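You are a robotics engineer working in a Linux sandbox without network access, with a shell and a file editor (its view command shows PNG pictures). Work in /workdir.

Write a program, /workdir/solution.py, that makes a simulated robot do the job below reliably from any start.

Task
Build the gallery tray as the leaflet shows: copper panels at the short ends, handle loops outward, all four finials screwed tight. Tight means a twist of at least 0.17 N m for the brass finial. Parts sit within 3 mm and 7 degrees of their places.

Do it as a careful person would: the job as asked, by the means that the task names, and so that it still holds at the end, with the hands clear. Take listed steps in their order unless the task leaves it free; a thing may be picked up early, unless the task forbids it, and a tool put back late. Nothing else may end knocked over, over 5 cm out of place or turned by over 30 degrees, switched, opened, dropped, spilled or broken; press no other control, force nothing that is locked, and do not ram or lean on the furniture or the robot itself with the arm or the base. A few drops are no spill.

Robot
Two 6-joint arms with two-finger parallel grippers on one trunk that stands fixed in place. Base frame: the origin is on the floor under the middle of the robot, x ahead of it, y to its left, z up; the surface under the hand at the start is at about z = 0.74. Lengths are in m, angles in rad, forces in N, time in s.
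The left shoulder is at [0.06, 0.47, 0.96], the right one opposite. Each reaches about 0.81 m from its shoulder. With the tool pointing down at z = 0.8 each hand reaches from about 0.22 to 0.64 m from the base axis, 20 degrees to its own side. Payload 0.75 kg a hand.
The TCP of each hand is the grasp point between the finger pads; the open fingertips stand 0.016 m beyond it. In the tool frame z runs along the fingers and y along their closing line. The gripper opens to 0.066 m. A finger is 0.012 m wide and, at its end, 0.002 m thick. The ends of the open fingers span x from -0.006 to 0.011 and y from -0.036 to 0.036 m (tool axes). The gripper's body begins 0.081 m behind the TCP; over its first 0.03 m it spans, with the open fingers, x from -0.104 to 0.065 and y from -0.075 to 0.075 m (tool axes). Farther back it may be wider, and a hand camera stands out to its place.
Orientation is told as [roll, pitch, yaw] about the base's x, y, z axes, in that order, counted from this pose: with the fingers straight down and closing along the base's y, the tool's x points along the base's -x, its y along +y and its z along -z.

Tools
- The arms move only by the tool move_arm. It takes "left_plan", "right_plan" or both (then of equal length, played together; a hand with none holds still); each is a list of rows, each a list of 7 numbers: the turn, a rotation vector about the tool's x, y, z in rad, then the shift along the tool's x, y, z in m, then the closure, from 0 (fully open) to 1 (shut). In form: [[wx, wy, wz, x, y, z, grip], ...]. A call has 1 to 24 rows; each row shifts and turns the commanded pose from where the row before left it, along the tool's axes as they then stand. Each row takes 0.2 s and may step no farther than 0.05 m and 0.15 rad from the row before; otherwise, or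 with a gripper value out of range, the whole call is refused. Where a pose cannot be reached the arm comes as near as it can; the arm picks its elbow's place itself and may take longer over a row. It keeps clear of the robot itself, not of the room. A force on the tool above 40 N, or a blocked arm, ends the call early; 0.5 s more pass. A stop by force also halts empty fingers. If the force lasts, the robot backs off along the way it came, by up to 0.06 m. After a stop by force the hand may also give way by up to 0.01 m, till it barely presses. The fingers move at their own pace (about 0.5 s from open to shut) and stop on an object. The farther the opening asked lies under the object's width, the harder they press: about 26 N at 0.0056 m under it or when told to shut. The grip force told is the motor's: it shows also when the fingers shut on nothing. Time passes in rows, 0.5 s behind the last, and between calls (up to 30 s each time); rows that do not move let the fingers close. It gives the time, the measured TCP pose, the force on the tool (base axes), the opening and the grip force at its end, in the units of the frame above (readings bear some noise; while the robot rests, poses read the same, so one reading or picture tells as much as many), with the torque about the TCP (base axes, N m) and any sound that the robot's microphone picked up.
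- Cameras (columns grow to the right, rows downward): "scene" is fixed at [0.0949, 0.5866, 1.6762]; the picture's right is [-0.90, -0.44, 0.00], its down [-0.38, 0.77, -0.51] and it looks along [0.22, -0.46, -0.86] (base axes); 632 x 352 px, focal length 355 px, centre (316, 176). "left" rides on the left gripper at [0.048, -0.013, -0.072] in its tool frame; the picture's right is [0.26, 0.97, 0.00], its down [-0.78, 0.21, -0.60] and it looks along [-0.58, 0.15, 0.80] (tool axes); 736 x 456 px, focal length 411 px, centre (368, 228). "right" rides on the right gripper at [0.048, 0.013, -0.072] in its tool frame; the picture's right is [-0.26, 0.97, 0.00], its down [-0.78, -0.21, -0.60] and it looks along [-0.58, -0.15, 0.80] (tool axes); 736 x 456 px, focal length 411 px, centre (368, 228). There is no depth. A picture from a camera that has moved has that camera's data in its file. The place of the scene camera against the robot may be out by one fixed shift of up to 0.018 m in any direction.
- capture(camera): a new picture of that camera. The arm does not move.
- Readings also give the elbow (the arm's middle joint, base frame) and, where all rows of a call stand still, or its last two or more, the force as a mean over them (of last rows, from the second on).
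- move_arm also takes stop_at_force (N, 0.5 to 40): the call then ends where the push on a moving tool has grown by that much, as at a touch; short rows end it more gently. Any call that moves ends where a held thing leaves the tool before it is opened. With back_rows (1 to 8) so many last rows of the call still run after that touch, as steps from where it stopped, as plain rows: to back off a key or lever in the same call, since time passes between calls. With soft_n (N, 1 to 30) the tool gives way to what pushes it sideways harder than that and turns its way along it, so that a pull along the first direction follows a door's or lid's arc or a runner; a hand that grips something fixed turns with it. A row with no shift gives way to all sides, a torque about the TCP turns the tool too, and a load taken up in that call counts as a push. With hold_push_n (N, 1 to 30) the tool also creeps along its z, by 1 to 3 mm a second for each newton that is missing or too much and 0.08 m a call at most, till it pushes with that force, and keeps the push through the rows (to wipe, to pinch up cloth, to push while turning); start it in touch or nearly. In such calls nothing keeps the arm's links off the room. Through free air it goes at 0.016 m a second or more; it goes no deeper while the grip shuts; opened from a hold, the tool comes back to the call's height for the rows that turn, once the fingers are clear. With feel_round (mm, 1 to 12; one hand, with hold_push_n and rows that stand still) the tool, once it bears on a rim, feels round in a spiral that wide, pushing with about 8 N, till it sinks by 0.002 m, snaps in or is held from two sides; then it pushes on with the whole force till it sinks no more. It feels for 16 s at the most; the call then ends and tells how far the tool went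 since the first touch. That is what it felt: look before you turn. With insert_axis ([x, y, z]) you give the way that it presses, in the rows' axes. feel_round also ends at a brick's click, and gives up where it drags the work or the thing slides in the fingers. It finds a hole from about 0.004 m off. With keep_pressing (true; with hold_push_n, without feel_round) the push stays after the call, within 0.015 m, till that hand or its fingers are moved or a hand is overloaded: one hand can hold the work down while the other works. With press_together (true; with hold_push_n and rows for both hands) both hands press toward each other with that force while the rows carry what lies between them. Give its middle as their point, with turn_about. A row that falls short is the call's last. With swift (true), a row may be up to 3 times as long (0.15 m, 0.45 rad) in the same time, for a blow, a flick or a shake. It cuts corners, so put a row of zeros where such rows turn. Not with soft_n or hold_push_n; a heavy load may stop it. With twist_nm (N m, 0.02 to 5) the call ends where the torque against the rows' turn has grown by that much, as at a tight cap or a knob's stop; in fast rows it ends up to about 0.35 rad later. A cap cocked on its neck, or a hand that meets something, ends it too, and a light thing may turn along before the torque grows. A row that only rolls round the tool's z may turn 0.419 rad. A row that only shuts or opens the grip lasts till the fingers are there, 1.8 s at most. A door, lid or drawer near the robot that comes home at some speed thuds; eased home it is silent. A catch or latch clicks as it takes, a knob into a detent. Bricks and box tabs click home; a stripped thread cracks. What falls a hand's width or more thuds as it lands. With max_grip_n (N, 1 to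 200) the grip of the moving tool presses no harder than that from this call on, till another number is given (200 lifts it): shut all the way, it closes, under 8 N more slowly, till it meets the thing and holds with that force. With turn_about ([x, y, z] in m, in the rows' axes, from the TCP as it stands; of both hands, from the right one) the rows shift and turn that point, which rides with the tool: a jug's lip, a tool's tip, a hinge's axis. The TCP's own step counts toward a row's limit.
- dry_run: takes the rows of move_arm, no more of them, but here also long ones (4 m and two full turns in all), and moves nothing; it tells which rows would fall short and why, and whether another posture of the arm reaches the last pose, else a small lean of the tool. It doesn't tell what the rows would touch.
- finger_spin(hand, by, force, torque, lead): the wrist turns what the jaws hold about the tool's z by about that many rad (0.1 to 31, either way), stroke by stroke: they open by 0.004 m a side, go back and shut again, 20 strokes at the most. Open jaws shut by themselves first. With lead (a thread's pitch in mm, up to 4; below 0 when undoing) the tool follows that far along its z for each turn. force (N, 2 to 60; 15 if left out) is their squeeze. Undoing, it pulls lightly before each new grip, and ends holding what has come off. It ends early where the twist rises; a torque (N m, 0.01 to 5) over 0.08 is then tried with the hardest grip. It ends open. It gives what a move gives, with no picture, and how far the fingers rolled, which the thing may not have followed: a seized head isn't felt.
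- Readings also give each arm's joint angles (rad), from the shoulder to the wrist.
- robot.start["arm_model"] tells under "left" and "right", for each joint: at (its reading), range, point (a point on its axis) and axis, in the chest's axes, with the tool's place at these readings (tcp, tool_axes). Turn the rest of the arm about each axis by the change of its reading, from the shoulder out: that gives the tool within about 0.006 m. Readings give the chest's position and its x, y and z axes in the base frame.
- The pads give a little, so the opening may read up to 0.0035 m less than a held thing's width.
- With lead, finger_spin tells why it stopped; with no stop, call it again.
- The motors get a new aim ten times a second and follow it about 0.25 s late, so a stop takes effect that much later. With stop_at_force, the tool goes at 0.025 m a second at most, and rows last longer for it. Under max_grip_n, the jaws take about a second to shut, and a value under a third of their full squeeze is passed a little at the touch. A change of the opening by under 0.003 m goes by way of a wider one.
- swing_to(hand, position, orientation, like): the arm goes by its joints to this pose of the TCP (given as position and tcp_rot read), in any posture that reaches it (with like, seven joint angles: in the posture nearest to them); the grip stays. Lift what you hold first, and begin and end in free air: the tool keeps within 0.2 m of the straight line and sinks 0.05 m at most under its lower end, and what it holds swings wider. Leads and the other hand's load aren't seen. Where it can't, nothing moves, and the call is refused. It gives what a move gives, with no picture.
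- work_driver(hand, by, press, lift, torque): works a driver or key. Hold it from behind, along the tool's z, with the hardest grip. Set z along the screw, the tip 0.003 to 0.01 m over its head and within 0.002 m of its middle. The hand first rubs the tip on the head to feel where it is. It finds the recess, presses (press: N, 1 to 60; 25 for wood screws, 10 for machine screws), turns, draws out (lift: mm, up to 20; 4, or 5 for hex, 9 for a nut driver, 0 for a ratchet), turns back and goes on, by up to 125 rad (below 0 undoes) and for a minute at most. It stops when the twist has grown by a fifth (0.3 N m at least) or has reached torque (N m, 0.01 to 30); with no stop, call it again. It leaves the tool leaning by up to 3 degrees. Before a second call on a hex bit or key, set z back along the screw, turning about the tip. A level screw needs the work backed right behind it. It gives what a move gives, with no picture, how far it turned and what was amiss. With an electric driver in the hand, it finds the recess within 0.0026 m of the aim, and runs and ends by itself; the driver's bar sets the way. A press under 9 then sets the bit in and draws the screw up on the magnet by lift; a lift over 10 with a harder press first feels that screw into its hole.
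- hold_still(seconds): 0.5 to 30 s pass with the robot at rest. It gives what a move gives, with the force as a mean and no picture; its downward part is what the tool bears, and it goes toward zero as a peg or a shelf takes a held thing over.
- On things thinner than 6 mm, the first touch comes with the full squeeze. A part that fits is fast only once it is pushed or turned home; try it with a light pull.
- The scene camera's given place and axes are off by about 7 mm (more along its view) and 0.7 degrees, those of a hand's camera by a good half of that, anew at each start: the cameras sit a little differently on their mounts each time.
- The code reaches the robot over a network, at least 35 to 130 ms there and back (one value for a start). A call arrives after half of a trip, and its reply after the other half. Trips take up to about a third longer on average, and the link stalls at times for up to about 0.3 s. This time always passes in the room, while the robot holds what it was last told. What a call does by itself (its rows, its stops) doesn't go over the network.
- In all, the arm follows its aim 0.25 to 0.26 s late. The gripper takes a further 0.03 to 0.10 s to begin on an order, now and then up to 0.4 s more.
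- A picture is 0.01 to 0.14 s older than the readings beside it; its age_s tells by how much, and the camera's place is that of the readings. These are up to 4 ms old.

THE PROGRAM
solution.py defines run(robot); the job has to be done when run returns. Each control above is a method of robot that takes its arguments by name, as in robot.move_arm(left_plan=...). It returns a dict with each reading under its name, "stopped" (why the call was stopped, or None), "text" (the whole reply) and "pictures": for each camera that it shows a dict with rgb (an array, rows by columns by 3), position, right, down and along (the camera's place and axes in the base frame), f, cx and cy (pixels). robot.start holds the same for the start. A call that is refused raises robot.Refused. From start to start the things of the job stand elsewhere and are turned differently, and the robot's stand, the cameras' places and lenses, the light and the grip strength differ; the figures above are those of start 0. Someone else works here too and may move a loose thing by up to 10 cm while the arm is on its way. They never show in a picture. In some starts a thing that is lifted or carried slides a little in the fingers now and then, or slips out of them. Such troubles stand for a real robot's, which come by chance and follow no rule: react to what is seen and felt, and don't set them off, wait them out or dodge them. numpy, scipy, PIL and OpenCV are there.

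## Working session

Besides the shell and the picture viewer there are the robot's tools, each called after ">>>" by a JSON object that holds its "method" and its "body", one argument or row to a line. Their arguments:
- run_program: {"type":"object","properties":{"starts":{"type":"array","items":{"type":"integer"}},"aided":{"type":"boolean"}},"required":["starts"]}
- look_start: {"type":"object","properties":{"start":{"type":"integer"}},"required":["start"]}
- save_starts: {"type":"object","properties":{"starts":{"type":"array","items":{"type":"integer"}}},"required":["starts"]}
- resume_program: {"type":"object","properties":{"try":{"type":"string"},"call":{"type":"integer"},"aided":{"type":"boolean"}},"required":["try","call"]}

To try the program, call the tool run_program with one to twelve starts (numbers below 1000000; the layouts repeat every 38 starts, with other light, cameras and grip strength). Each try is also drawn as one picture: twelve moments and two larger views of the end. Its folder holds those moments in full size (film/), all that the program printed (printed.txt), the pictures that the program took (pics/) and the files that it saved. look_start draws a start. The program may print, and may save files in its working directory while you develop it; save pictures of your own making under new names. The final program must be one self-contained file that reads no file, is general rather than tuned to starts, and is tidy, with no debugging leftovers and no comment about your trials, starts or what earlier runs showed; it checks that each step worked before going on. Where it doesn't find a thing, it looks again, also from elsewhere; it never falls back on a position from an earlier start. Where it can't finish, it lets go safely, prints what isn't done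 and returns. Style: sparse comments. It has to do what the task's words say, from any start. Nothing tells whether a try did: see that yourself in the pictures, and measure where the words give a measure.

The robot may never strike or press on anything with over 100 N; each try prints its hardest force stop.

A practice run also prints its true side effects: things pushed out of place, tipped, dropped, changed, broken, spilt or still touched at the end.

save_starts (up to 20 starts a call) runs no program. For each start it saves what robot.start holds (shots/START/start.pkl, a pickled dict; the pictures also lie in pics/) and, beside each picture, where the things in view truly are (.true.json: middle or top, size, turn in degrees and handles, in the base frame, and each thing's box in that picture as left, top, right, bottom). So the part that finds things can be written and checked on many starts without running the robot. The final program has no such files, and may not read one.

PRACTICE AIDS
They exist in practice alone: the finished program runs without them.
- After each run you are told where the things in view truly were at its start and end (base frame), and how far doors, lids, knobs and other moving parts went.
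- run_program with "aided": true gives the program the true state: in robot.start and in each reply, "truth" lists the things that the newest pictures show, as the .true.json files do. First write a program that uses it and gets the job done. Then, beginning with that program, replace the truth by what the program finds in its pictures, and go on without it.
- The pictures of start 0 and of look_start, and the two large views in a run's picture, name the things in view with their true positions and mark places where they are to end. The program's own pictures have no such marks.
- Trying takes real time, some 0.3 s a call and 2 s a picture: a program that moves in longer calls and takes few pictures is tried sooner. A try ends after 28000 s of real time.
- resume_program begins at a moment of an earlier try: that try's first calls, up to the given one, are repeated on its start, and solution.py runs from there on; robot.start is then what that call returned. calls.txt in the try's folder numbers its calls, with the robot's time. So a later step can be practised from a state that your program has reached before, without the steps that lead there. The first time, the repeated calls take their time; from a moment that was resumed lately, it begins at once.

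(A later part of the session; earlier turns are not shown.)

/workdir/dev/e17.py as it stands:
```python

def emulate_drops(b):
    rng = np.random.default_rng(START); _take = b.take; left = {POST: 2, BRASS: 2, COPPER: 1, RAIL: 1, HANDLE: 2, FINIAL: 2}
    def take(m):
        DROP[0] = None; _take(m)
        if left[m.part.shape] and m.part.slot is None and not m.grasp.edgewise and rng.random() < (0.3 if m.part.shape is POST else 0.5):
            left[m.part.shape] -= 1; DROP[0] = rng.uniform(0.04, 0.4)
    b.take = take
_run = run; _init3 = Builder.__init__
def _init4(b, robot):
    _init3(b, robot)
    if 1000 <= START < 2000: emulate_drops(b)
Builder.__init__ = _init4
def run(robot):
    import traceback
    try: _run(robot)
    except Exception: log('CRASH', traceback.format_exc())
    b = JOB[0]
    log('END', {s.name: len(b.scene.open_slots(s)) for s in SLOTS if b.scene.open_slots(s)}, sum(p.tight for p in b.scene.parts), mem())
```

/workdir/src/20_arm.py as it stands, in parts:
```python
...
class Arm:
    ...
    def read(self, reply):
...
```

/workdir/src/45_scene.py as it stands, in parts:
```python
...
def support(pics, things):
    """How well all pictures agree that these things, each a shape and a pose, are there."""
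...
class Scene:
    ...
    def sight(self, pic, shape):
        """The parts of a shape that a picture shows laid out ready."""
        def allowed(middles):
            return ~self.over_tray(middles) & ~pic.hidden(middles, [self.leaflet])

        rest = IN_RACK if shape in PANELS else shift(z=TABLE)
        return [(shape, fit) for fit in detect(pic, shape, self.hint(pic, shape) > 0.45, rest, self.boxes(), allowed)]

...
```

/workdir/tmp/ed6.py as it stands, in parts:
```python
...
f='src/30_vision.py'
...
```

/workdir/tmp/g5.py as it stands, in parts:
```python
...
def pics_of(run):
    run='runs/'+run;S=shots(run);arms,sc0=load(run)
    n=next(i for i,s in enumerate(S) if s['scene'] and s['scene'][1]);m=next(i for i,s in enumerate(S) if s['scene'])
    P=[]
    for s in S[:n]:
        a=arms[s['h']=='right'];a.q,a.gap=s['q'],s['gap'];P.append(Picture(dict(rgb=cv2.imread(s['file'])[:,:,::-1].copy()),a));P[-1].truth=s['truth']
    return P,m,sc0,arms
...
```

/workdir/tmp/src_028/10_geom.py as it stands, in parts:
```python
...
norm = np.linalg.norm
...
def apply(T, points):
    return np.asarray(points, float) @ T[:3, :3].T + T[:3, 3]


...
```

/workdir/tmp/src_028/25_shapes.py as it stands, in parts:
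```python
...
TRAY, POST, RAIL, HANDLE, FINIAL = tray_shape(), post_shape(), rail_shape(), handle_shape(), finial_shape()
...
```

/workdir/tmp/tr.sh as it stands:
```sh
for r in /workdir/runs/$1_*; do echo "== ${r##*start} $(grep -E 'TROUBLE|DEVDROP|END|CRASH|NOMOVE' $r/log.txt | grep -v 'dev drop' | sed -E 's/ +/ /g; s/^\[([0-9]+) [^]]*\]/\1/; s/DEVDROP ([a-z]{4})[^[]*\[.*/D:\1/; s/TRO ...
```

View /workdir/tmp/a.png

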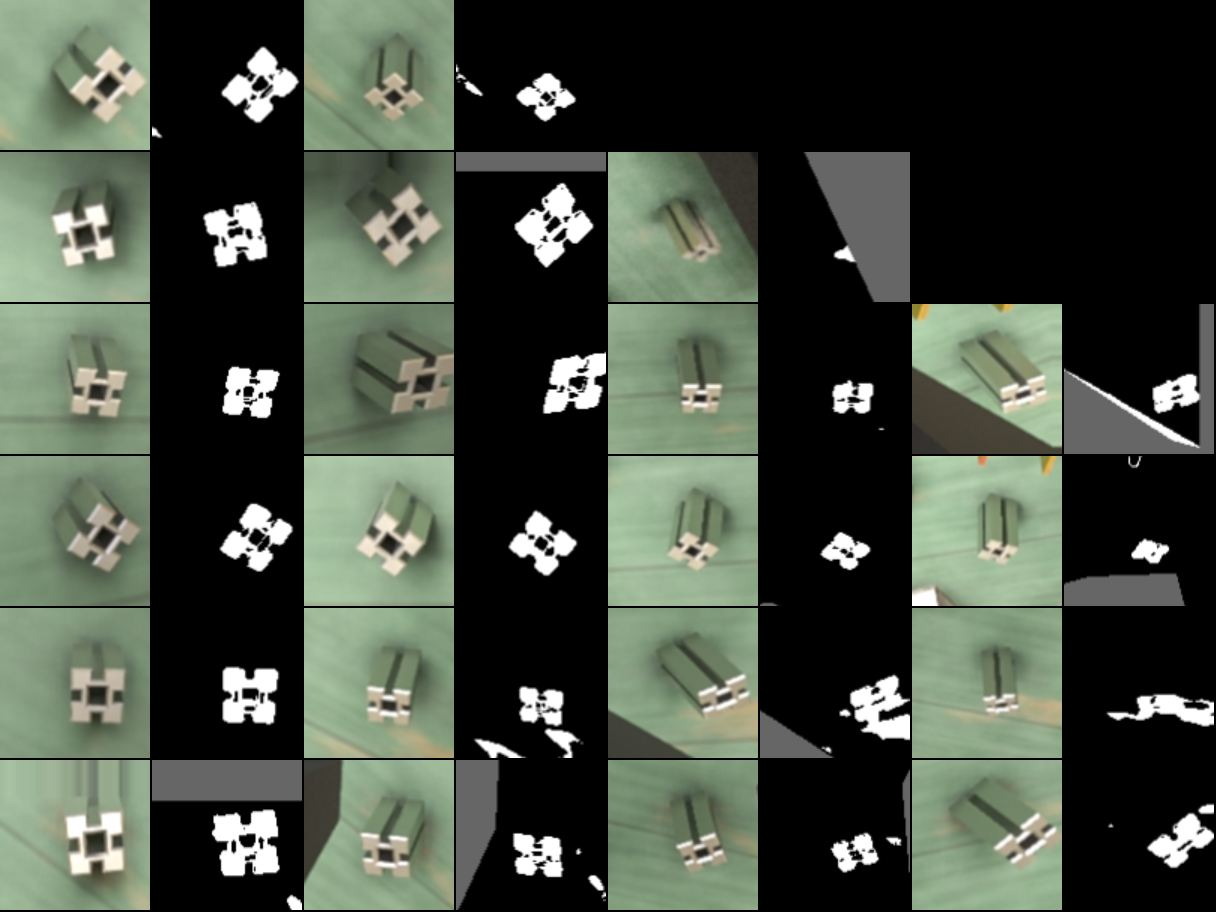

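```bash
cd /workdir && export OMP_NUM_THREADS=1 && cat > tmp/g7.py <<'E'
exec(open('tmp/g5.py').read())
for run in sys.argv[1:]:
    P,m,sc0,arms=pics_of(run);sc=Scene(sc0.tray);sc.leaflet=sc0.leaflet;close=P[m+2:]
    seen=[x for p in close for x in sc.sight(p,POST)];sup=support(P,[(s,f.pose) for s,f in seen])
    TP={tuple(np.round(t['centre'],3)) for p in P for t in p.truth or [] if 'post' in t['name']}
    for Q in TP:
        print(run[-4:],np.array(Q)*1e3,[(int(norm(apply(f.pose,POST.middle)-Q)*1e3),round(float(s),2),round(f.match,2)) for (_,f),s in zip(seen,sup) if norm(apply(f.pose,POST.middle)-Q)<.016])
    print('false',[((apply(f.pose,POST.middle)*1e3).astype(int),round(float(s),2),round(f.match,2)) for (_,f),s in zip(seen,sup) if min(norm(apply(f.pose,POST.middle)-Q) for Q in TP)>.016])
E
python3 tmp/g7.py 028_start1145 028_start1157 028_start1157
```

```text
1145 [448. 341. 760.] [(2, 1.23, 0.55), (2, 1.26, 0.55), (2, 1.23, 0.73), (2, 1.25, 0.64), (2, 1.19, 0.52)]
1145 [426. 438. 760.] [(3, 1.03, 0.52), (2, 1.02, 0.54)]
1145 [330. 360. 760.] [(1, 1.16, 0.57), (2, 1.15, 0.77)]
1145 [346. 435. 760.] [(2, 1.2, 0.54), (2, 1.19, 0.76), (2, 1.2, 0.67), (2, 1.17, 0.76)]
1145 [674. 389. 760.] [(4, 0.9, 0.55), (4, 0.84, 0.75), (6, 0.79, 0.57), (4, 0.86, 0.76)]
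1145 [387. 219. 760.] [(1, 1.2, 0.6), (0, 1.15, 0.64)]
false []
1157 [305. 623. 760.] [(8, 1.05, 0.51)]
1157 [220. 440. 760.] [(5, 1.25, 0.72)]
1157 [506. 387. 760.] [(8, 1.23, 0.6), (8, 1.22, 0.57), (8, 1.22, 0.63)]
1157 [491. 306. 760.] [(7, 1.2, 0.66), (7, 1.21, 0.71), (8, 1.15, 0.63), (7, 1.22, 0.62)]
1157 [472. 575. 760.] [(9, 0.99, 0.57), (8, 1.1, 0.51), (8, 1.05, 0.75), (7, 0.36, 0.62)]
1157 [333. 555. 760.] [(8, 1.2, 0.7), (8, 1.17, 0.63), (7, 1.23, 0.69), (7, 1.22, 0.65)]
false []
1157 [305. 623. 760.] [(8, 1.08, 0.51)]
1157 [220. 440. 760.] [(5, 1.26, 0.71)]
1157 [506. 387. 760.] [(8, 1.23, 0.6), (8, 1.22, 0.58), (8, 1.22, 0.66), (8, 1.21, 0.63)]
1157 [491. 306. 760.] [(7, 1.21, 0.68), (7, 1.21, 0.71), (8, 1.19, 0.63), (8, 1.24, 0.64)]
1157 [472. 575. 760.] [(9, 0.72, 0.63), (8, 1.09, 0.59), (8, 1.05, 0.77), (8, 1.05, 0.58)]
1157 [333. 555. 760.] [(8, 1.2, 0.7), (8, 1.12, 0.54), (7, 1.23, 0.66), (7, 1.22, 0.69)]
false []
```

```bash
cd /workdir && export OMP_NUM_THREADS=1 && cat dev/mock.py | head -40; cat src/*.py dev/hooks.py dev/e17.py > solution.py && python3 -c "
import ast;ast.parse(open('solution.py').read())" && python3 dev/final.py
```

```text
exec(open('dev/sim.py').read())
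IMG=cv2.imread(shots('runs/018_start6')[94]['file'])[:,:,::-1].copy()
class Mock:
    class Refused(Exception): pass
    def __init__(s,b): s.b=b;s.T={a.name:a.reading for a in b.arms};s.g={'left':0,'right':0};s.n=0;s.rows=0;s.pics=0;s.tw=0;s.w=0.02
    def reply(s):
        r={'stopped':None,'text':''}
        for h,T in s.T.items():
            r.update({h+'_position':T[:3,3],h+'_tcp_rot':Rotation.from_matrix(T[:3,:3]@DOWN).as_euler('xyz'),h+'_finger_gap':max((1-s.g[h])*OPEN,s.w[h] if isinstance(s.w,dict) else s.w),h+'_ft_force':[0,0,0],h+'_torque':-T[:3,2]*.3,h+'_joint angles':[0]*7})
        return r
    def move_arm(s,**k):
        s.n+=1
        for h in s.T:
            for row in k.get(h+'_plan',[]):
                assert norm(row[3:6])<=.05 and (norm(row[:3])<=.15 or norm(row[:2])==0 and abs(row[2])<.419) and len(k[h+'_plan'])<=24,row
                s.T[h]=s.T[h]@twist(np.array(row[:6],float));s.g[h]=row[6];s.rows+=1
        return s.reply()
    def swing_to(s,hand,position,orientation,like): s.n+=1;s.T[hand]=pose(Rotation.from_euler('xyz',orientation).as_matrix()@DOWN,position);return s.reply()
    def capture(s,camera):
        s.pics+=1;a=s.b.arms[camera=='right'];C=shift(*a.camera_bias)@s.T[camera]@a.mount
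        return {'pictures':{camera:dict(rgb=IMG,position=C[:3,3],right=C[:3,0],down=C[:3,1],along=C[:3,2])}}
SAG=SAG*0;FRICTION=FRICTION*0;time.sleep=lambda t:None
def save_state(b): pass
def mock(n):
    b=synth(n);R=b.robot=Mock(b);b.busy=b.arms[0];R.w={'left':0,'right':0}
    for a in b.arms: a.robot=R;a.get_in_step(parked(a))
    b.see_tray=lambda *a:True;b.see_part=lambda *a:True;b.see_load=lambda p:True;b.see_taken_panel=lambda p:None
    return b
_seize=Arm.seize
def seize(a,p,g,T): a.robot.w[a.name]=g.width;_seize(a,p,g,T)
Arm.seize=seize
if __name__=='__main__':
    def log(*a):
        if a[0] in('TROUBLE','PULL'): print(*a)
    def log_move(b,m): print(brief(m),end='; ')
    for n in map(int,sys.argv[1:]):
        b=mock(n);[b.build(s) for s in SLOTS];b.clear_hands();print('\ncalls',b.robot.n,'rows',b.robot.rows,'pics',b.robot.pics,[p.tight for p in b.scene.parts if p.shape is FINIAL])
2282 lines; used once: [] unread attrs set() undefined set()
```

>>> {"method": "run_program", "body": {
  "starts": [1140,1143,1145,1149,1150,1154,1157,1160,1167,1171,1180,1185],
  "aided": true
}}

```text
start 1140: the program ran to its end; ended at 2044 s after 1287 calls; force stops 0; side effects: none; picture: runs/029_start1140/film.png
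truly, at the start (base frame, m): oblong tray middle [0.436, 0.055, 0.777], turned 93.0 degrees; grooved post middle [0.286, 0.37, 0.76], turned -118.0 degrees; grooved post middle [0.399, 0.339, 0.76], turned -22.0 degrees; grooved post middle [0.605, 0.304, 0.76], turned -97.0 degrees; grooved post middle [0.28, 0.508, 0.76], turned 172.0 degrees; grooved post middle [0.549, 0.269, 0.76], turned 44.0 degrees; grooved post middle [0.356, 0.259, 0.76], turned 82.0 degrees; brass panel middle [0.501, 0.503, 0.772], turned -3.0 degrees; brass panel middle [0.497, 0.431, 0.772], turned -3.0 degrees; brass panel middle [0.495, 0.395, 0.772], turned -3.0 degrees; brass panel middle [0.491, 0.324, 0.772], turned -3.0 degrees; copper panel middle [0.499, 0.467, 0.772], turned -3.0 degrees; copper panel middle [0.493, 0.36, 0.772], turned -3.0 degrees; wooden rail middle [0.581, 0.008, 0.744], turned -93.0 degrees; loop handle middle [0.373, -0.195, 0.752], turned 161.0 degrees; loop handle middle [0.333, -0.371, 0.752], turned -107.0 degrees
truly, at the end (base frame, m): oblong tray middle [0.369, 0.051, 0.777], turned 93.0 degrees; grooved post middle [0.3, 0.173, 0.77], turned -177.0 degrees; grooved post middle [0.431, 0.054, 0.77], turned 3.0 degrees; grooved post middle [0.306, 0.049, 0.77], turned -88.0 degrees; brass panel middle [0.303, 0.111, 0.77], turned -87.0 degrees; brass panel middle [0.434, -0.008, 0.77], turned -87.0 degrees; brass panel middle [0.428, 0.117, 0.77], turned -87.0 degrees; copper panel middle [0.375, -0.074, 0.77], turned -177.0 degrees; wooden rail middle [0.306, 0.048, 0.794], turned -87.0 degrees; wooden rail middle [0.431, 0.053, 0.794], turned -87.0 degrees; loop handle middle [0.361, 0.195, 0.802], turned 93.0 degrees; loop handle middle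 [0.376, -0.092, 0.802], turned -87.0 degrees; brass finial middle [0.437, -0.071, 0.818], turned -71.0 degrees; brass finial middle [0.3, 0.173, 0.818], turned -95.0 degrees; brass finial middle [0.312, -0.077, 0.818], turned -106.0 degrees; brass finial middle [0.425, 0.179, 0.818], turned 172.0 degrees

start 1143: the program ran to its end; ended at 2129 s after 1264 calls; force stops 0; side effects: none; picture: runs/029_start1143/film.png
truly, at the start (base frame, m): oblong tray middle [0.362, 0.023, 0.777], turned -96.0 degrees; grooved post middle [0.389, 0.212, 0.76], turned 123.0 degrees; grooved post middle [0.455, 0.236, 0.76], turned -144.0 degrees; grooved post middle [0.334, 0.344, 0.76], turned -171.0 degrees; grooved post middle [0.462, 0.558, 0.76], turned -79.0 degrees; grooved post middle [0.198, 0.442, 0.76], turned 142.0 degrees; grooved post middle [0.335, 0.46, 0.76], turned 116.0 degrees; brass panel middle [0.491, 0.467, 0.772], turned -16.0 degrees; brass panel middle [0.472, 0.398, 0.772], turned -16.0 degrees; brass panel middle [0.462, 0.363, 0.772], turned -16.0 degrees; brass panel middle [0.443, 0.294, 0.772], turned -16.0 degrees; copper panel middle [0.481, 0.432, 0.772], turned -16.0 degrees; copper panel middle [0.452, 0.328, 0.772], turned -16.0 degrees; wooden rail middle [0.207, 0.053, 0.744], turned -89.0 degrees; wooden rail middle [0.509, -0.078, 0.744], turned 94.0 degrees; loop handle middle [0.257, -0.184, 0.752], turned -87.0 degrees
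truly, at the end (base frame, m): oblong tray middle [0.393, 0.015, 0.777], turned -99.0 degrees; grooved post middle [0.455, 0.006, 0.77], turned 81.0 degrees; grooved post middle [0.473, 0.129, 0.77], turned 171.0 degrees; grooved post middle [0.331, 0.025, 0.77], turned 171.0 degrees; grooved post middle [0.436, -0.118, 0.77], turned -99.0 degrees; grooved post middle [0.35, 0.148, 0.77], turned -9.0 degrees; brass panel middle [0.34, 0.086, 0.77], turned -99.0 degrees; brass panel middle [0.463, 0.068, 0.77], turned -99.0 degrees; brass panel middle [0.445, -0.056, 0.77], turned 81.0 degrees; wooden rail middle [0.331, 0.025, 0.794], turned -99.0 degrees; wooden rail middle [0.456, 0.006, 0.794], turned 81.0 degrees; loop handle middle [0.371, -0.127, 0.802], turned -99.0 degrees; loop handle middle [0.415, 0.158, 0.802], turned 81.0 degrees; brass finial middle [0.313, -0.099, 0.818], turned -136.0 degrees; brass finial middle [0.436, -0.118, 0.818], turned -82.0 degrees; brass finial middle [0.35, 0.148, 0.818], turned -100.0 degrees

start 1145: the program ran to its end; ended at 2380 s after 1439 calls; force stops 0; side effects: none; picture: runs/029_start1145/film.png
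truly, at the start (base frame, m): oblong tray middle [0.483, 0.002, 0.777], turned 92.0 degrees; grooved post middle [0.448, 0.341, 0.76], turned 137.0 degrees; grooved post middle [0.387, 0.219, 0.76], turned 53.0 degrees; grooved post middle [0.33, 0.36, 0.76], turned 179.0 degrees; grooved post middle [0.426, 0.438, 0.76], turned 173.0 degrees; grooved post middle [0.346, 0.435, 0.76], turned -155.0 degrees; grooved post middle [0.674, 0.389, 0.76], turned -57.0 degrees; brass panel middle [0.54, 0.426, 0.772], turned 16.0 degrees; brass panel middle [0.56, 0.357, 0.772], turned 16.0 degrees; brass panel middle [0.57, 0.323, 0.772], turned 16.0 degrees; brass panel middle [0.59, 0.254, 0.772], turned 16.0 degrees; copper panel middle [0.55, 0.392, 0.772], turned 16.0 degrees; copper panel middle [0.58, 0.288, 0.772], turned 16.0 degrees; wooden rail middle [0.315, 0.021, 0.744], turned 99.0 degrees; wooden rail middle [0.611, 0.032, 0.744], turned -88.0 degrees; loop handle middle [0.46, -0.248, 0.752], turned -101.0 degrees
truly, at the end (base frame, m): oblong tray middle [0.412, -0.021, 0.777], turned 88.0 degrees; grooved post middle [0.35, -0.019, 0.77], turned 88.0 degrees; grooved post middle [0.478, 0.103, 0.77], turned 88.0 degrees; grooved post middle [0.475, -0.022, 0.77], turned 88.0 degrees; grooved post middle [0.353, 0.106, 0.77], turned 88.0 degrees; brass panel middle [0.352, 0.045, 0.77], turned -92.0 degrees; brass panel middle [0.473, -0.084, 0.77], turned -92.0 degrees; brass panel middle [0.477, 0.041, 0.77], turned -92.0 degrees; copper panel middle [0.416, 0.105, 0.77], turned -2.0 degrees; copper panel middle [0.409, -0.145, 0.77], turned 178.0 degrees; wooden rail middle [0.349, -0.019, 0.794], turned 88.0 degrees; wooden rail middle [0.475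, -0.023, 0.794], turned -92.0 degrees; loop handle middle [0.408, -0.165, 0.802], turned -92.0 degrees; loop handle middle [0.416, 0.123, 0.802], turned 88.0 degrees; brass finial middle [0.478, 0.103, 0.818], turned -149.0 degrees; brass finial middle [0.471, -0.147, 0.818], turned -111.0 degrees

start 1149: the program ran to its end; ended at 2146 s after 1295 calls; force stops 0; side effects: none; picture: runs/029_start1149/film.png
truly, at the start (base frame, m): oblong tray middle [0.364, 0.02, 0.777], turned -94.0 degrees; grooved post middle [0.55, 0.119, 0.76], turned 158.0 degrees; grooved post middle [0.425, 0.225, 0.76], turned -50.0 degrees; grooved post middle [0.295, 0.203, 0.76], turned -1.0 degrees; grooved post middle [0.308, 0.541, 0.76], turned 103.0 degrees; grooved post middle [0.545, 0.262, 0.76], turned 71.0 degrees; grooved post middle [0.305, 0.312, 0.76], turned 88.0 degrees; brass panel middle [0.405, 0.468, 0.772], turned 9.0 degrees; brass panel middle [0.417, 0.396, 0.772], turned 9.0 degrees; brass panel middle [0.422, 0.361, 0.772], turned 9.0 degrees; brass panel middle [0.434, 0.29, 0.772], turned 9.0 degrees; copper panel middle [0.411, 0.432, 0.772], turned 9.0 degrees; copper panel middle [0.428, 0.325, 0.772], turned 9.0 degrees; wooden rail middle [0.489, 0.029, 0.744], turned -89.0 degrees; loop handle middle [0.29, -0.191, 0.752], turned -99.0 degrees; loop handle middle [0.243, -0.346, 0.752], turned -157.0 degrees
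truly, at the end (base frame, m): oblong tray middle [0.377, 0.015, 0.777], turned -95.0 degrees; grooved post middle [0.303, -0.103, 0.77], turned 85.0 degrees; grooved post middle [0.451, 0.134, 0.77], turned -6.0 degrees; grooved post middle [0.314, 0.021, 0.77], turned -5.0 degrees; grooved post middle [0.427, -0.115, 0.77], turned -5.0 degrees; grooved post middle [0.439, 0.01, 0.77], turned -5.0 degrees; grooved post middle [0.326, 0.145, 0.77], turned -5.0 degrees; brass panel middle [0.432, -0.052, 0.77], turned 85.0 degrees; brass panel middle [0.32, 0.083, 0.77], turned -95.0 degrees; brass panel middle [0.444, 0.072, 0.77], turned -95.0 degrees; brass panel middle [0.308, -0.041, 0.77], turned 85.0 degrees; copper panel middle [0.364, -0.109, 0.77], turned -6.0 degrees; wooden rail middle [0.314, 0.021, 0.794], turned -95.0 degrees; wooden rail middle [0.44, 0.009, 0.794], turned -95.0 degrees; loop handle middle [0.364, -0.129, 0.802], turned -95.0 degrees; loop handle middle [0.39, 0.158, 0.802], turned 85.0 degrees

start 1150: the program ran to its end; ended at 2170 s after 1357 calls; force stops 0; side effects: none; picture: runs/029_start1150/film.png
truly, at the start (base frame, m): oblong tray middle [0.449, -0.063, 0.777], turned -91.0 degrees; grooved post middle [0.468, 0.161, 0.76], turned 20.0 degrees; grooved post middle [0.422, 0.143, 0.76], turned 11.0 degrees; grooved post middle [0.37, 0.196, 0.76], turned -100.0 degrees; grooved post middle [0.307, 0.137, 0.76], turned -76.0 degrees; grooved post middle [0.34, 0.297, 0.76], turned -89.0 degrees; grooved post middle [0.682, 0.367, 0.76], turned 144.0 degrees; brass panel middle [0.516, 0.403, 0.772], turned 5.0 degrees; brass panel middle [0.522, 0.331, 0.772], turned 5.0 degrees; brass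 panel middle [0.525, 0.295, 0.772], turned 5.0 degrees; brass panel middle [0.531, 0.223, 0.772], turned 5.0 degrees; copper panel middle [0.519, 0.367, 0.772], turned 5.0 degrees; copper panel middle [0.528, 0.259, 0.772], turned 5.0 degrees; wooden rail middle [0.317, -0.071, 0.744], turned -89.0 degrees; wooden rail middle [0.597, 0.033, 0.744], turned -94.0 degrees; loop handle middle [0.374, -0.305, 0.752], turned 106.0 degrees
truly, at the end (base frame, m): oblong tray middle [0.382, -0.048, 0.777], turned -91.0 degrees; grooved post middle [0.32, -0.047, 0.77], turned -1.0 degrees; grooved post middle [0.322, 0.078, 0.77], turned -1.0 degrees; grooved post middle [0.442, -0.174, 0.77], turned 179.0 degrees; grooved post middle [0.317, -0.171, 0.77], turned 89.0 degrees; grooved post middle [0.445, -0.049, 0.77], turned -2.0 degrees; brass panel middle [0.322, 0.015, 0.77], turned -91.0 degrees; brass panel middle [0.319, -0.11, 0.77], turned -91.0 degrees; brass panel middle [0.444, -0.112, 0.77], turned -91.0 degrees; brass panel middle [0.447, 0.012, 0.77], turned -91.0 degrees; copper panel middle [0.38, -0.173, 0.77], turned -1.0 degrees; copper panel middle [0.386, 0.076, 0.77], turned -2.0 degrees; wooden rail middle [0.319, -0.047, 0.794], turned -91.0 degrees; wooden rail middle [0.445, -0.05, 0.794], turned -91.0 degrees; loop handle middle [0.38, -0.192, 0.802], turned -91.0 degrees; loop handle middle [0.386, 0.097, 0.802], turned 89.0 degrees

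start 1154: the program ran to its end; ended at 2107 s after 1280 calls; force stops 0; side effects: none; picture: runs/029_start1154/film.png
truly, at the start (base frame, m): oblong tray middle [0.378, -0.063, 0.777], turned -87.0 degrees; grooved post middle [0.529, 0.364, 0.76], turned -125.0 degrees; grooved post middle [0.24, 0.33, 0.76], turned -123.0 degrees; grooved post middle [0.34, 0.126, 0.76], turned -47.0 degrees; grooved post middle [0.63, 0.23, 0.76], turned -166.0 degrees; grooved post middle [0.21, 0.159, 0.76], turned -40.0 degrees; grooved post middle [0.246, 0.406, 0.76], turned 176.0 degrees; brass panel middle [0.413, 0.369, 0.772], turned -10.0 degrees; brass panel middle [0.4, 0.298, 0.772], turned -10.0 degrees; brass panel middle [0.393, 0.263, 0.772], turned -10.0 degrees; brass panel middle [0.38, 0.192, 0.772], turned -10.0 degrees; copper panel middle [0.406, 0.334, 0.772], turned -10.0 degrees; copper panel middle [0.387, 0.228, 0.772], turned -10.0 degrees; wooden rail middle [0.226, -0.045, 0.744], turned -102.0 degrees; wooden rail middle [0.532, 0.044, 0.744], turned 90.0 degrees; loop handle middle [0.286, -0.286, 0.752], turned 89.0 degrees
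truly, at the end (base frame, m): oblong tray middle [0.374, -0.062, 0.777], turned -87.0 degrees; grooved post middle [0.311, -0.065, 0.77], turned -178.0 degrees; grooved post middle [0.318, -0.19, 0.77], turned 3.0 degrees; grooved post middle [0.436, -0.059, 0.77], turned 92.0 degrees; grooved post middle [0.443, -0.184, 0.77], turned -176.0 degrees; grooved post middle [0.305, 0.06, 0.77], turned 93.0 degrees; brass panel middle [0.308, -0.003, 0.77], turned -87.0 degrees; brass panel middle [0.314, -0.128, 0.77], turned 93.0 degrees; brass panel middle [0.433, 0.004, 0.77], turned -87.0 degrees; brass panel middle [0.439, -0.122, 0.77], turned 93.0 degrees; copper panel middle [0.38, -0.187, 0.77], turned -177.0 degrees; copper panel middle [0.368, 0.063, 0.77], turned 3.0 degrees; wooden rail middle [0.437, -0.059, 0.794], turned -87.0 degrees; wooden rail middle [0.311, -0.065, 0.794], turned 93.0 degrees; loop handle middle [0.381, -0.206, 0.802], turned -87.0 degrees; loop handle middle [0.367, 0.083, 0.802], turned 93.0 degrees

start 1157: the program ran to its end; ended at 2112 s after 1308 calls; force stops 0; side effects: none; picture: runs/029_start1157/film.png
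truly, at the start (base frame, m): oblong tray middle [0.385, 0.106, 0.777], turned -90.0 degrees; grooved post middle [0.333, 0.555, 0.76], turned -49.0 degrees; grooved post middle [0.305, 0.623, 0.76], turned -1.0 degrees; grooved post middle [0.22, 0.44, 0.76], turned -62.0 degrees; grooved post middle [0.506, 0.387, 0.76], turned -5.0 degrees; grooved post middle [0.491, 0.306, 0.76], turned 139.0 degrees; grooved post middle [0.472, 0.575, 0.76], turned 29.0 degrees; brass panel middle [0.413, 0.474, 0.772], turned -28.0 degrees; brass panel middle [0.379, 0.41, 0.772], turned -28.0 degrees; brass panel middle [0.363, 0.378, 0.772], turned -28.0 degrees; brass panel middle [0.329, 0.314, 0.772], turned -28.0 degrees; copper panel middle [0.396, 0.442, 0.772], turned -28.0 degrees; copper panel middle [0.346, 0.346, 0.772], turned -28.0 degrees; wooden rail middle [0.229, 0.167, 0.744], turned -83.0 degrees; wooden rail middle [0.522, 0.064, 0.744], turned -98.0 degrees; loop handle middle [0.258, -0.126, 0.752], turned -87.0 degrees
truly, at the end (base frame, m): oblong tray middle [0.313, 0.113, 0.777], turned -87.0 degrees; grooved post middle [0.244, 0.234, 0.77], turned -177.0 degrees; grooved post middle [0.251, 0.11, 0.77], turned -87.0 degrees; grooved post middle [0.382, -0.008, 0.77], turned -87.0 degrees; grooved post middle [0.257, -0.015, 0.77], turned -87.0 degrees; grooved post middle [0.375, 0.116, 0.77], turned -177.0 degrees; grooved post middle [0.369, 0.241, 0.77], turned 3.0 degrees; brass panel middle [0.379, 0.054, 0.77], turned -87.0 degrees; brass panel middle [0.373, 0.178, 0.77], turned -87.0 degrees; copper panel middle [0.32, -0.012, 0.77], turned -177.0 degrees; copper panel middle [0.307, 0.237, 0.77], turned 3.0 degrees; wooden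 rail middle [0.376, 0.116, 0.794], turned -87.0 degrees; wooden rail middle [0.249, 0.11, 0.794], turned 93.0 degrees; loop handle middle [0.321, -0.031, 0.802], turned -87.0 degrees; loop handle middle [0.307, 0.257, 0.802], turned 93.0 degrees; brass finial middle [0.369, 0.241, 0.818], turned 176.0 degrees

start 1160: the program ran to its end; ended at 2662 s after 1628 calls; force stops 0; side effects: none; picture: runs/029_start1160/film.png
truly, at the start (base frame, m): oblong tray middle [0.41, 0.009, 0.777], turned -93.0 degrees; grooved post middle [0.407, 0.273, 0.76], turned 177.0 degrees; grooved post middle [0.321, 0.358, 0.76], turned 7.0 degrees; grooved post middle [0.269, 0.222, 0.76], turned -99.0 degrees; grooved post middle [0.701, 0.379, 0.76], turned -91.0 degrees; grooved post middle [0.592, 0.388, 0.76], turned -12.0 degrees; grooved post middle [0.38, 0.511, 0.76], turned -144.0 degrees; brass panel middle [0.499, 0.376, 0.772], turned 2.0 degrees; brass panel middle [0.501, 0.304, 0.772], turned 2.0 degrees; brass panel middle [0.502, 0.268, 0.772], turned 2.0 degrees; brass panel middle [0.504, 0.196, 0.772], turned 2.0 degrees; copper panel middle [0.5, 0.34, 0.772], turned 2.0 degrees; copper panel middle [0.503, 0.232, 0.772], turned 2.0 degrees; wooden rail middle [0.264, -0.008, 0.744], turned -96.0 degrees; wooden rail middle [0.562, 0.023, 0.744], turned -90.0 degrees; loop handle middle [0.366, -0.204, 0.752], turned -89.0 degrees
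truly, at the end (base frame, m): oblong tray middle [0.406, 0.009, 0.777], turned -93.0 degrees; grooved post middle [0.336, -0.113, 0.77], turned 177.0 degrees; grooved post middle [0.461, -0.12, 0.77], turned 179.0 degrees; copper panel middle [0.398, -0.117, 0.77], turned 177.0 degrees; wooden rail middle [0.343, 0.012, 0.794], turned -93.0 degrees; loop handle middle [0.397, -0.135, 0.802], turned -93.0 degrees; loop handle middle [0.413, 0.153, 0.802], turned 87.0 degrees; brass finial middle [0.461, -0.12, 0.818], turned 17.0 degrees; brass finial middle [0.414, -0.229, 0.75], turned -180.0 degrees; brass finial middle [0.336, -0.112, 0.818], turned 153.0 degrees; panel rack middle [0.501, 0.286, 0.751], turned -88.0 degrees
Stopped: a finial could not be found. Not done: 1 x finial

start 1167: the program ran to its end; ended at 2315 s after 1402 calls; force stops 1, the hardest at 53 N; side effects: none; picture: runs/029_start1167/film.png
truly, at the start (base frame, m): oblong tray middle [0.369, 0.09, 0.777], turned -91.0 degrees; grooved post middle [0.251, 0.255, 0.76], turned 45.0 degrees; grooved post middle [0.521, 0.241, 0.76], turned 79.0 degrees; grooved post middle [0.264, 0.511, 0.76], turned 143.0 degrees; grooved post middle [0.304, 0.402, 0.76], turned 170.0 degrees; grooved post middle [0.576, 0.366, 0.76], turned -48.0 degrees; grooved post middle [0.312, 0.305, 0.76], turned 102.0 degrees; brass panel middle [0.399, 0.475, 0.772], turned 14.0 degrees; brass panel middle [0.417, 0.405, 0.772], turned 14.0 degrees; brass panel middle [0.425, 0.37, 0.772], turned 14.0 degrees; brass panel middle [0.443, 0.3, 0.772], turned 14.0 degrees; copper panel middle [0.408, 0.44, 0.772], turned 14.0 degrees; copper panel middle [0.434, 0.335, 0.772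], turned 14.0 degrees; wooden rail middle [0.235, -0.011, 0.744], turned -94.0 degrees; wooden rail middle [0.51, 0.027, 0.744], turned -93.0 degrees; loop handle middle [0.332, -0.21, 0.752], turned -82.0 degrees
truly, at the end (base frame, m): oblong tray middle [0.388, 0.073, 0.777], turned -95.0 degrees; grooved post middle [0.325, 0.079, 0.77], turned -5.0 degrees; grooved post middle [0.336, 0.204, 0.77], turned 85.0 degrees; grooved post middle [0.315, -0.046, 0.77], turned -100.0 degrees; grooved post middle [0.45, 0.068, 0.77], turned 85.0 degrees; brass panel middle [0.455, 0.131, 0.77], turned -95.0 degrees; brass panel middle [0.32, 0.017, 0.77], turned 86.0 degrees; brass panel middle [0.33, 0.142, 0.77], turned -95.0 degrees; brass panel middle [0.445, 0.007, 0.77], turned 85.0 degrees; copper panel middle [0.398, 0.199, 0.77], turned -5.0 degrees; wooden rail middle [0.449, 0.068, 0.794], turned 85.0 degrees; wooden rail middle [0.326, 0.079, 0.794], turned -95.0 degrees; loop handle middle [0.376, -0.069, 0.802], turned -95.0 degrees; loop handle middle [0.399, 0.218, 0.802], turned 85.0 degrees; brass finial middle [0.315, -0.046, 0.818], turned 14.0 degrees; brass finial middle [0.439, -0.056, 0.818], turned -107.0 degrees

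start 1171: the program ran to its end; ended at 2891 s after 1783 calls; force stops 0; side effects: none; picture: runs/029_start1171/film.png
truly, at the start (base frame, m): oblong tray middle [0.37, 0.116, 0.777], turned -86.0 degrees; grooved post middle [0.325, 0.329, 0.76], turned 23.0 degrees; grooved post middle [0.335, 0.398, 0.76], turned 158.0 degrees; grooved post middle [0.541, 0.386, 0.76], turned -5.0 degrees; grooved post middle [0.259, 0.462, 0.76], turned 128.0 degrees; grooved post middle [0.294, 0.573, 0.76], turned -108.0 degrees; grooved post middle [0.235, 0.396, 0.76], turned -148.0 degrees; brass panel middle [0.451, 0.513, 0.772], turned -3.0 degrees; brass panel middle [0.448, 0.441, 0.772], turned -3.0 degrees; brass panel middle [0.446, 0.405, 0.772], turned -3.0 degrees; brass panel middle [0.443, 0.333, 0.772], turned -3.0 degrees; copper panel middle [0.45, 0.477, 0.772], turned -3.0 degrees; copper panel middle [0.445, 0.369, 0.772], turned -3.0 degrees; wooden rail middle [0.213, 0.12, 0.744], turned -97.0 degrees; wooden rail middle [0.539, 0.146, 0.744], turned -107.0 degrees; loop handle middle [0.292, -0.112, 0.752], turned 70.0 degrees
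truly, at the end (base frame, m): oblong tray middle [0.36, 0.084, 0.777], turned -88.0 degrees; grooved post middle [0.422, 0.087, 0.77], turned 92.0 degrees; grooved post middle [0.303, -0.043, 0.77], turned -91.0 degrees; grooved post middle [0.428, -0.038, 0.77], turned 4.0 degrees; brass panel middle [0.425, 0.025, 0.77], turned -87.0 degrees; copper panel middle [0.355, 0.208, 0.77], turned 2.0 degrees; copper panel middle [0.366, -0.041, 0.77], turned 3.0 degrees; wooden rail middle [0.423, 0.087, 0.794], turned -88.0 degrees; wooden rail middle [0.297, 0.082, 0.794], turned 92.0 degrees; loop handle middle [0.353, 0.229, 0.802], turned 92.0 degrees; loop handle middle [0.366, -0.06, 0.802], turned -87.0 degrees; brass finial middle [0.235, -0.038, 0.75], turned -16.0 degrees; brass finial middle [0.303, -0.043, 0.818], turned -159.0 degrees; brass finial middle [0.428, -0.038, 0.818], turned 128.0 degrees; brass finial middle [0.417, 0.212, 0.818], turned 122.0 degrees; panel rack middle [0.447, 0.423, 0.751], turned -93.0 degrees
Stopped: a finial could not be found. Not done: 1 x finial

start 1180: the program ran to its end; ended at 2072 s after 1276 calls; force stops 0; side effects: none; picture: runs/029_start1180/film.png
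truly, at the start (base frame, m): oblong tray middle [0.476, 0.031, 0.777], turned -96.0 degrees; grooved post middle [0.314, 0.216, 0.76], turned -100.0 degrees; grooved post middle [0.31, 0.395, 0.76], turned -85.0 degrees; grooved post middle [0.554, 0.561, 0.76], turned -64.0 degrees; grooved post middle [0.579, 0.228, 0.76], turned 6.0 degrees; grooved post middle [0.644, 0.34, 0.76], turned 167.0 degrees; grooved post middle [0.436, 0.434, 0.76], turned 151.0 degrees; brass panel middle [0.551, 0.464, 0.772], turned -11.0 degrees; brass panel middle [0.537, 0.393, 0.772], turned -11.0 degrees; brass panel middle [0.53, 0.358, 0.772], turned -11.0 degrees; brass panel middle [0.516, 0.287, 0.772], turned -11.0 degrees; copper panel middle [0.544, 0.429, 0.772], turned -11.0 degrees; copper panel middle [0.523, 0.323, 0.772], turned -11.0 degrees; wooden rail middle [0.326, -0.012, 0.744], turned -88.0 degrees; wooden rail middle [0.648, 0.054, 0.744], turned -88.0 degrees; loop handle middle [0.423, -0.224, 0.752], turned -94.0 degrees
truly, at the end (base frame, m): oblong tray middle [0.418, 0.048, 0.777], turned -91.0 degrees; grooved post middle [0.481, 0.046, 0.77], turned 89.0 degrees; grooved post middle [0.353, -0.076, 0.77], turned -1.0 degrees; grooved post middle [0.358, 0.174, 0.77], turned -91.0 degrees; grooved post middle [0.483, 0.171, 0.77], turned -1.0 degrees; grooved post middle [0.478, -0.078, 0.77], turned -1.0 degrees; grooved post middle [0.356, 0.049, 0.77], turned 179.0 degrees; brass panel middle [0.482, 0.108, 0.77], turned -91.0 degrees; brass panel middle [0.355, -0.014, 0.77], turned -91.0 degrees; brass panel middle [0.357, 0.111, 0.77], turned -91.0 degrees; copper panel middle [0.421, 0.172, 0.77], turned -1.0 degrees; copper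 panel middle [0.416, -0.078, 0.77], turned -1.0 degrees; wooden rail middle [0.354, 0.049, 0.794], turned -91.0 degrees; wooden rail middle [0.481, 0.046, 0.794], turned -91.0 degrees; loop handle middle [0.416, -0.097, 0.802], turned -91.0 degrees; loop handle middle [0.422, 0.192, 0.802], turned 89.0 degrees

start 1185: the program ran to its end; ended at 3041 s after 1864 calls; force stops 0; side effects: none; picture: runs/029_start1185/film.png
truly, at the start (base frame, m): oblong tray middle [0.47, 0.0, 0.777], turned -90.0 degrees; grooved post middle [0.517, 0.451, 0.76], turned -53.0 degrees; grooved post middle [0.601, 0.425, 0.76], turned -22.0 degrees; grooved post middle [0.403, 0.337, 0.76], turned -83.0 degrees; grooved post middle [0.415, 0.285, 0.76], turned 24.0 degrees; grooved post middle [0.414, 0.204, 0.76], turned 50.0 degrees; grooved post middle [0.396, 0.413, 0.76], turned -88.0 degrees; brass panel middle [0.63, 0.359, 0.772], turned -30.0 degrees; brass panel middle [0.594, 0.297, 0.772], turned -30.0 degrees; brass panel middle [0.575, 0.266, 0.772], turned -30.0 degrees; brass panel middle [0.539, 0.204, 0.772], turned -30.0 degrees; copper panel middle [0.612, 0.328, 0.772], turned -30.0 degrees; copper panel middle [0.557, 0.235, 0.772], turned -30.0 degrees; wooden rail middle [0.299, 0.025, 0.744], turned -93.0 degrees; wooden rail middle [0.611, -0.059, 0.744], turned -89.0 degrees; loop handle middle [0.375, -0.278, 0.752], turned 166.0 degrees
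truly, at the end (base frame, m): oblong tray middle [0.413, -0.019, 0.777], turned -99.0 degrees; grooved post middle [0.352, -0.01, 0.77], turned 171.0 degrees; grooved post middle [0.457, -0.152, 0.77], turned 171.0 degrees; grooved post middle [0.494, 0.095, 0.77], turned -8.0 degrees; grooved post middle [0.475, -0.028, 0.77], turned -99.0 degrees; grooved post middle [0.37, 0.114, 0.77], turned 82.0 degrees; grooved post middle [0.333, -0.133, 0.77], turned -99.0 degrees; brass panel middle [0.343, -0.071, 0.77], turned 81.0 degrees; brass panel middle [0.466, -0.09, 0.77], turned -99.0 degrees; brass panel middle [0.485, 0.033, 0.77], turned -99.0 degrees; brass panel middle [0.362, 0.052, 0.77], turned -99.0 degrees; copper panel middle [0.433, 0.105, 0.77], turned -9.0 degrees; copper panel middle [0.395, -0.142, 0.77], turned -9.0 degrees; wooden rail middle [0.351, -0.01, 0.794], turned -99.0 degrees; wooden rail middle [0.475, -0.029, 0.794], turned -98.0 degrees; loop handle middle [0.392, -0.161, 0.802], turned -99.0 degrees
```

```bash
cd /workdir && cp tmp/final_024.py solution.py && rm -rf tmp/src_029 && cp -r src tmp/src_029 && bash tmp/tr.sh 029; for r in 1160 1171; do echo == $r; grep -E "DEVDROP fin|TROUBLE|found fin|NOMOVE|END|SLIDE|CRASH|doubt|MOVE fin" runs/029_start$r/log.txt | tail -32 | head -22| sed -E 's/ +/ /g' | cut -c1-150; done
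```

```text
== 1140 117 D:post;141 D:post;343 D:bras;368 D:bras;583 D:copp;905 D:fini;1045 a finial is not where it should be;1084 D:fini;1287 END {} 4 (330, 160);
== 1143 173 D:post;223 D:post;346 D:bras;370 D:bras;669 D:rail;722 D:hand;749 D:hand;814 SLIP;920 D:fini;944 D:fini;1264 END {} 4 (310, 166);
== 1145 262 D:post;480 D:bras;507 D:bras;648 D:copp;776 D:rail;889 D:hand;935 D:hand;1047 D:fini;1073 D:fini;1439 END {} 4 (328, 247);
== 1149 270 D:post;322 D:bras;347 D:bras;561 D:copp;687 D:rail;818 D:fini;1034 D:fini;1295 END {} 4 (307, 186);
== 1150 240 the post is not in the fingers;266 D:post;338 D:post;448 D:bras;541 D:bras;624 the brass panel is not in the fingers;1357 END {} 4 (400, 165);
== 1154 149 D:post;226 D:post;366 D:bras;459 D:bras;512 D:copp;602 a rail is not where it should be;628 D:rail;652 the rail is not in the fingers;679 a rail is not where it should be;779 D:hand;816 D:hand;869 D:fini;904 D:fini;1280 END {} 4 (312, 168);
== 1157 272 D:post;325 D:bras;349 D:bras;504 D:copp;666 D:rail;715 a handle is not where it should be;744 D:hand;769 D:hand;877 D:fini;998 D:fini;1308 END {} 4 (303, 167);
== 1160 123 D:post;296 D:post;412 D:bras;634 D:rail;676 a handle is not where it should be;723 D:hand;748 D:hand;814 D:fini;995 D:fini;1628 END {'finial': 1} 3 (305, 374);
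== 1167 196 D:post;272 D:post;339 D:bras;414 D:bras;529 D:copp;606 a rail is not where it should be;699 a rail is not where it should be;783 D:rail;873 D:hand;929 D:fini;1045 D:fini;1168 stopped in row 1 (right hand): the force on the tool passed its limit at 53 N (the re;1402 END {} 4 (314, 207);
== 1171 223 SLIP;274 D:post;463 D:bras;514 D:bras;565 D:copp;602 the copper panel does not sit in its place;776 a handle is not where it should be;800 SLIP;844 D:hand;894 D:fini;921 D:fini;1783 END {'finial': 1} 3 (311, 354);
== 1180 260 D:post;437 D:bras;463 D:bras;549 D:copp;745 D:hand;833 D:fini;945 D:fini;1276 END {} 4 (315, 174);
== 1185 147 D:post;222 D:post;271 SLIP;482 D:bras;510 D:bras;740 the brass panel is not in the fingers;753 SLIP;794 the brass panel is not in the fingers;823 the brass panel is not in the fingers;852 the brass panel is not in the fingers;881 the brass panel is not in the fingers;910 the brass panel is not in the fingers;939 the brass panel is not in the fingers;968 the brass panel is not in the fingers;1049 D:copp;1113 SLIP;1235 D:rail;1284 D:hand;1309 D:hand;1432 SLIP;1455 D:fini;1864 END {} 4 (308, 264);
== 1160
[123 217s p52] TROUBLE dev drop
[296 481s p86] TROUBLE dev drop
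[412 656s p112] TROUBLE dev drop
[634 986s p160] TROUBLE dev drop
[676 1060s p171] TROUBLE a handle is not where it should be
[723 1137s p182] TROUBLE dev drop
[748 1182s p188] TROUBLE dev drop
[800 1277s p200] MOVE finial 0.527 right [ 487.2 -227. 753.9] [ 470. -125.9 802.9] t0 x0 w23/37 
[814 1297s p202] DEVDROP finial [ 391. -121.4 864.6]
[814 1297s p202] TROUBLE dev drop
[826 1319s p206] doubtful finial 15.4 [ 419.7 -233.8 758.4]
[896 1467s p236] MOVE finial 0.542 right [ 550. -372.6 753.9] [ 345.2 -118.3 803. ] t0 x0 w23/37 
[982 1601s p249] MOVE finial 0.544 right [ 469.5 -283.9 753.9] [ 469.2 -126.6 803.3] t0 x0 w23/37 
[995 1618s p251] DEVDROP finial [ 413.1 -152.6 864.6]
[995 1618s p251] TROUBLE dev drop
[1007 1640s p255] found finial 81.2 0.562 [ 443.1 -208.5 754. ] [ 0. 0. 10.]
[1068 1765s p282] MOVE finial 0.658 right [ 443.1 -208.5 754. ] [ 469.5 -126.4 803.3] t0 x0 w23/37 
[1154 1897s p295] MOVE finial 4.5 right [ 557. -180.2 753.8] [295. 60. 740.] t15 x0 w23/37 RELAY
[1169 1923s p298] MOVE finial 0.563 left [295. 60. 754.] [485.8 120.3 802.8] t0 x0 w23/37 
[1628 2661s p482] END {'finial': 1} 3 (305, 374)
== 1171
[223 345s p72] TROUBLE stopped in row 9 (left hand): the held thing left the tool; the commanded pose is now the measured one
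[274 429s p83] TROUBLE dev drop
[463 714s p121] TROUBLE dev drop
[514 791s p134] TROUBLE dev drop
[565 865s p147] TROUBLE dev drop
[602 923s p157] TROUBLE the copper panel does not sit in its place
[702 1076s p176] MOVE rail 12.2 left [214.8 117.3 744.4] SLIDE [-3. -3. -9.1] [-124.4 -0.4 20.5] [30. 80. 0.]
[776 1198s p191] TROUBLE a handle is not where it should be
[800 1247s p197] TROUBLE stopped in row 9 (right hand): the held thing left the tool; the commanded pose is now the measured one
[844 1331s p206] TROUBLE dev drop
[881 1393s p215] MOVE finial 0.555 right [ 458.4 -269.3 753.9] [312.1 -44.4 803. ] t0 x0 w23/37 
[894 1409s p217] DEVDROP finial [ 460.5 -266.4 818.8]
[894 1409s p217] TROUBLE dev drop
[906 1430s p221] found finial 89.4 0.598 [ 457.2 -268.2 754. ] [ 0. 0. 10.]
[906 1430s p221] MOVE finial 1.02 right [493.6 -98.7 753.9] [311.8 -44.4 803.1] t0 x0 w23/37 
[921 1457s p224] DEVDROP finial [310.3 -44.3 846.6]
[921 1457s p224] TROUBLE dev drop
[934 1480s p228] doubtful finial 16.2 [253.6 -46.2 752. ]
[942 1504s p231] found finial 97.5 0.595 [253.5 -45.7 752. ] [10. 0. 0.]
[942 1504s p231] MOVE finial 0.555 right [ 457.2 -268.2 754. ] [311.7 -44.7 803.2] t0 x0 w23/37 
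[1029 1651s p244] MOVE finial 4.85 right [ 565.2 -119.5 753.9] [ 385. -150. 740.] t15 x0 w23/37 RELAY
[1044 1675s p247] MOVE finial 1.23 right [ 385. -150. 754.] [435.1 -39.2 803.4] t0 x0 w23/37 
```

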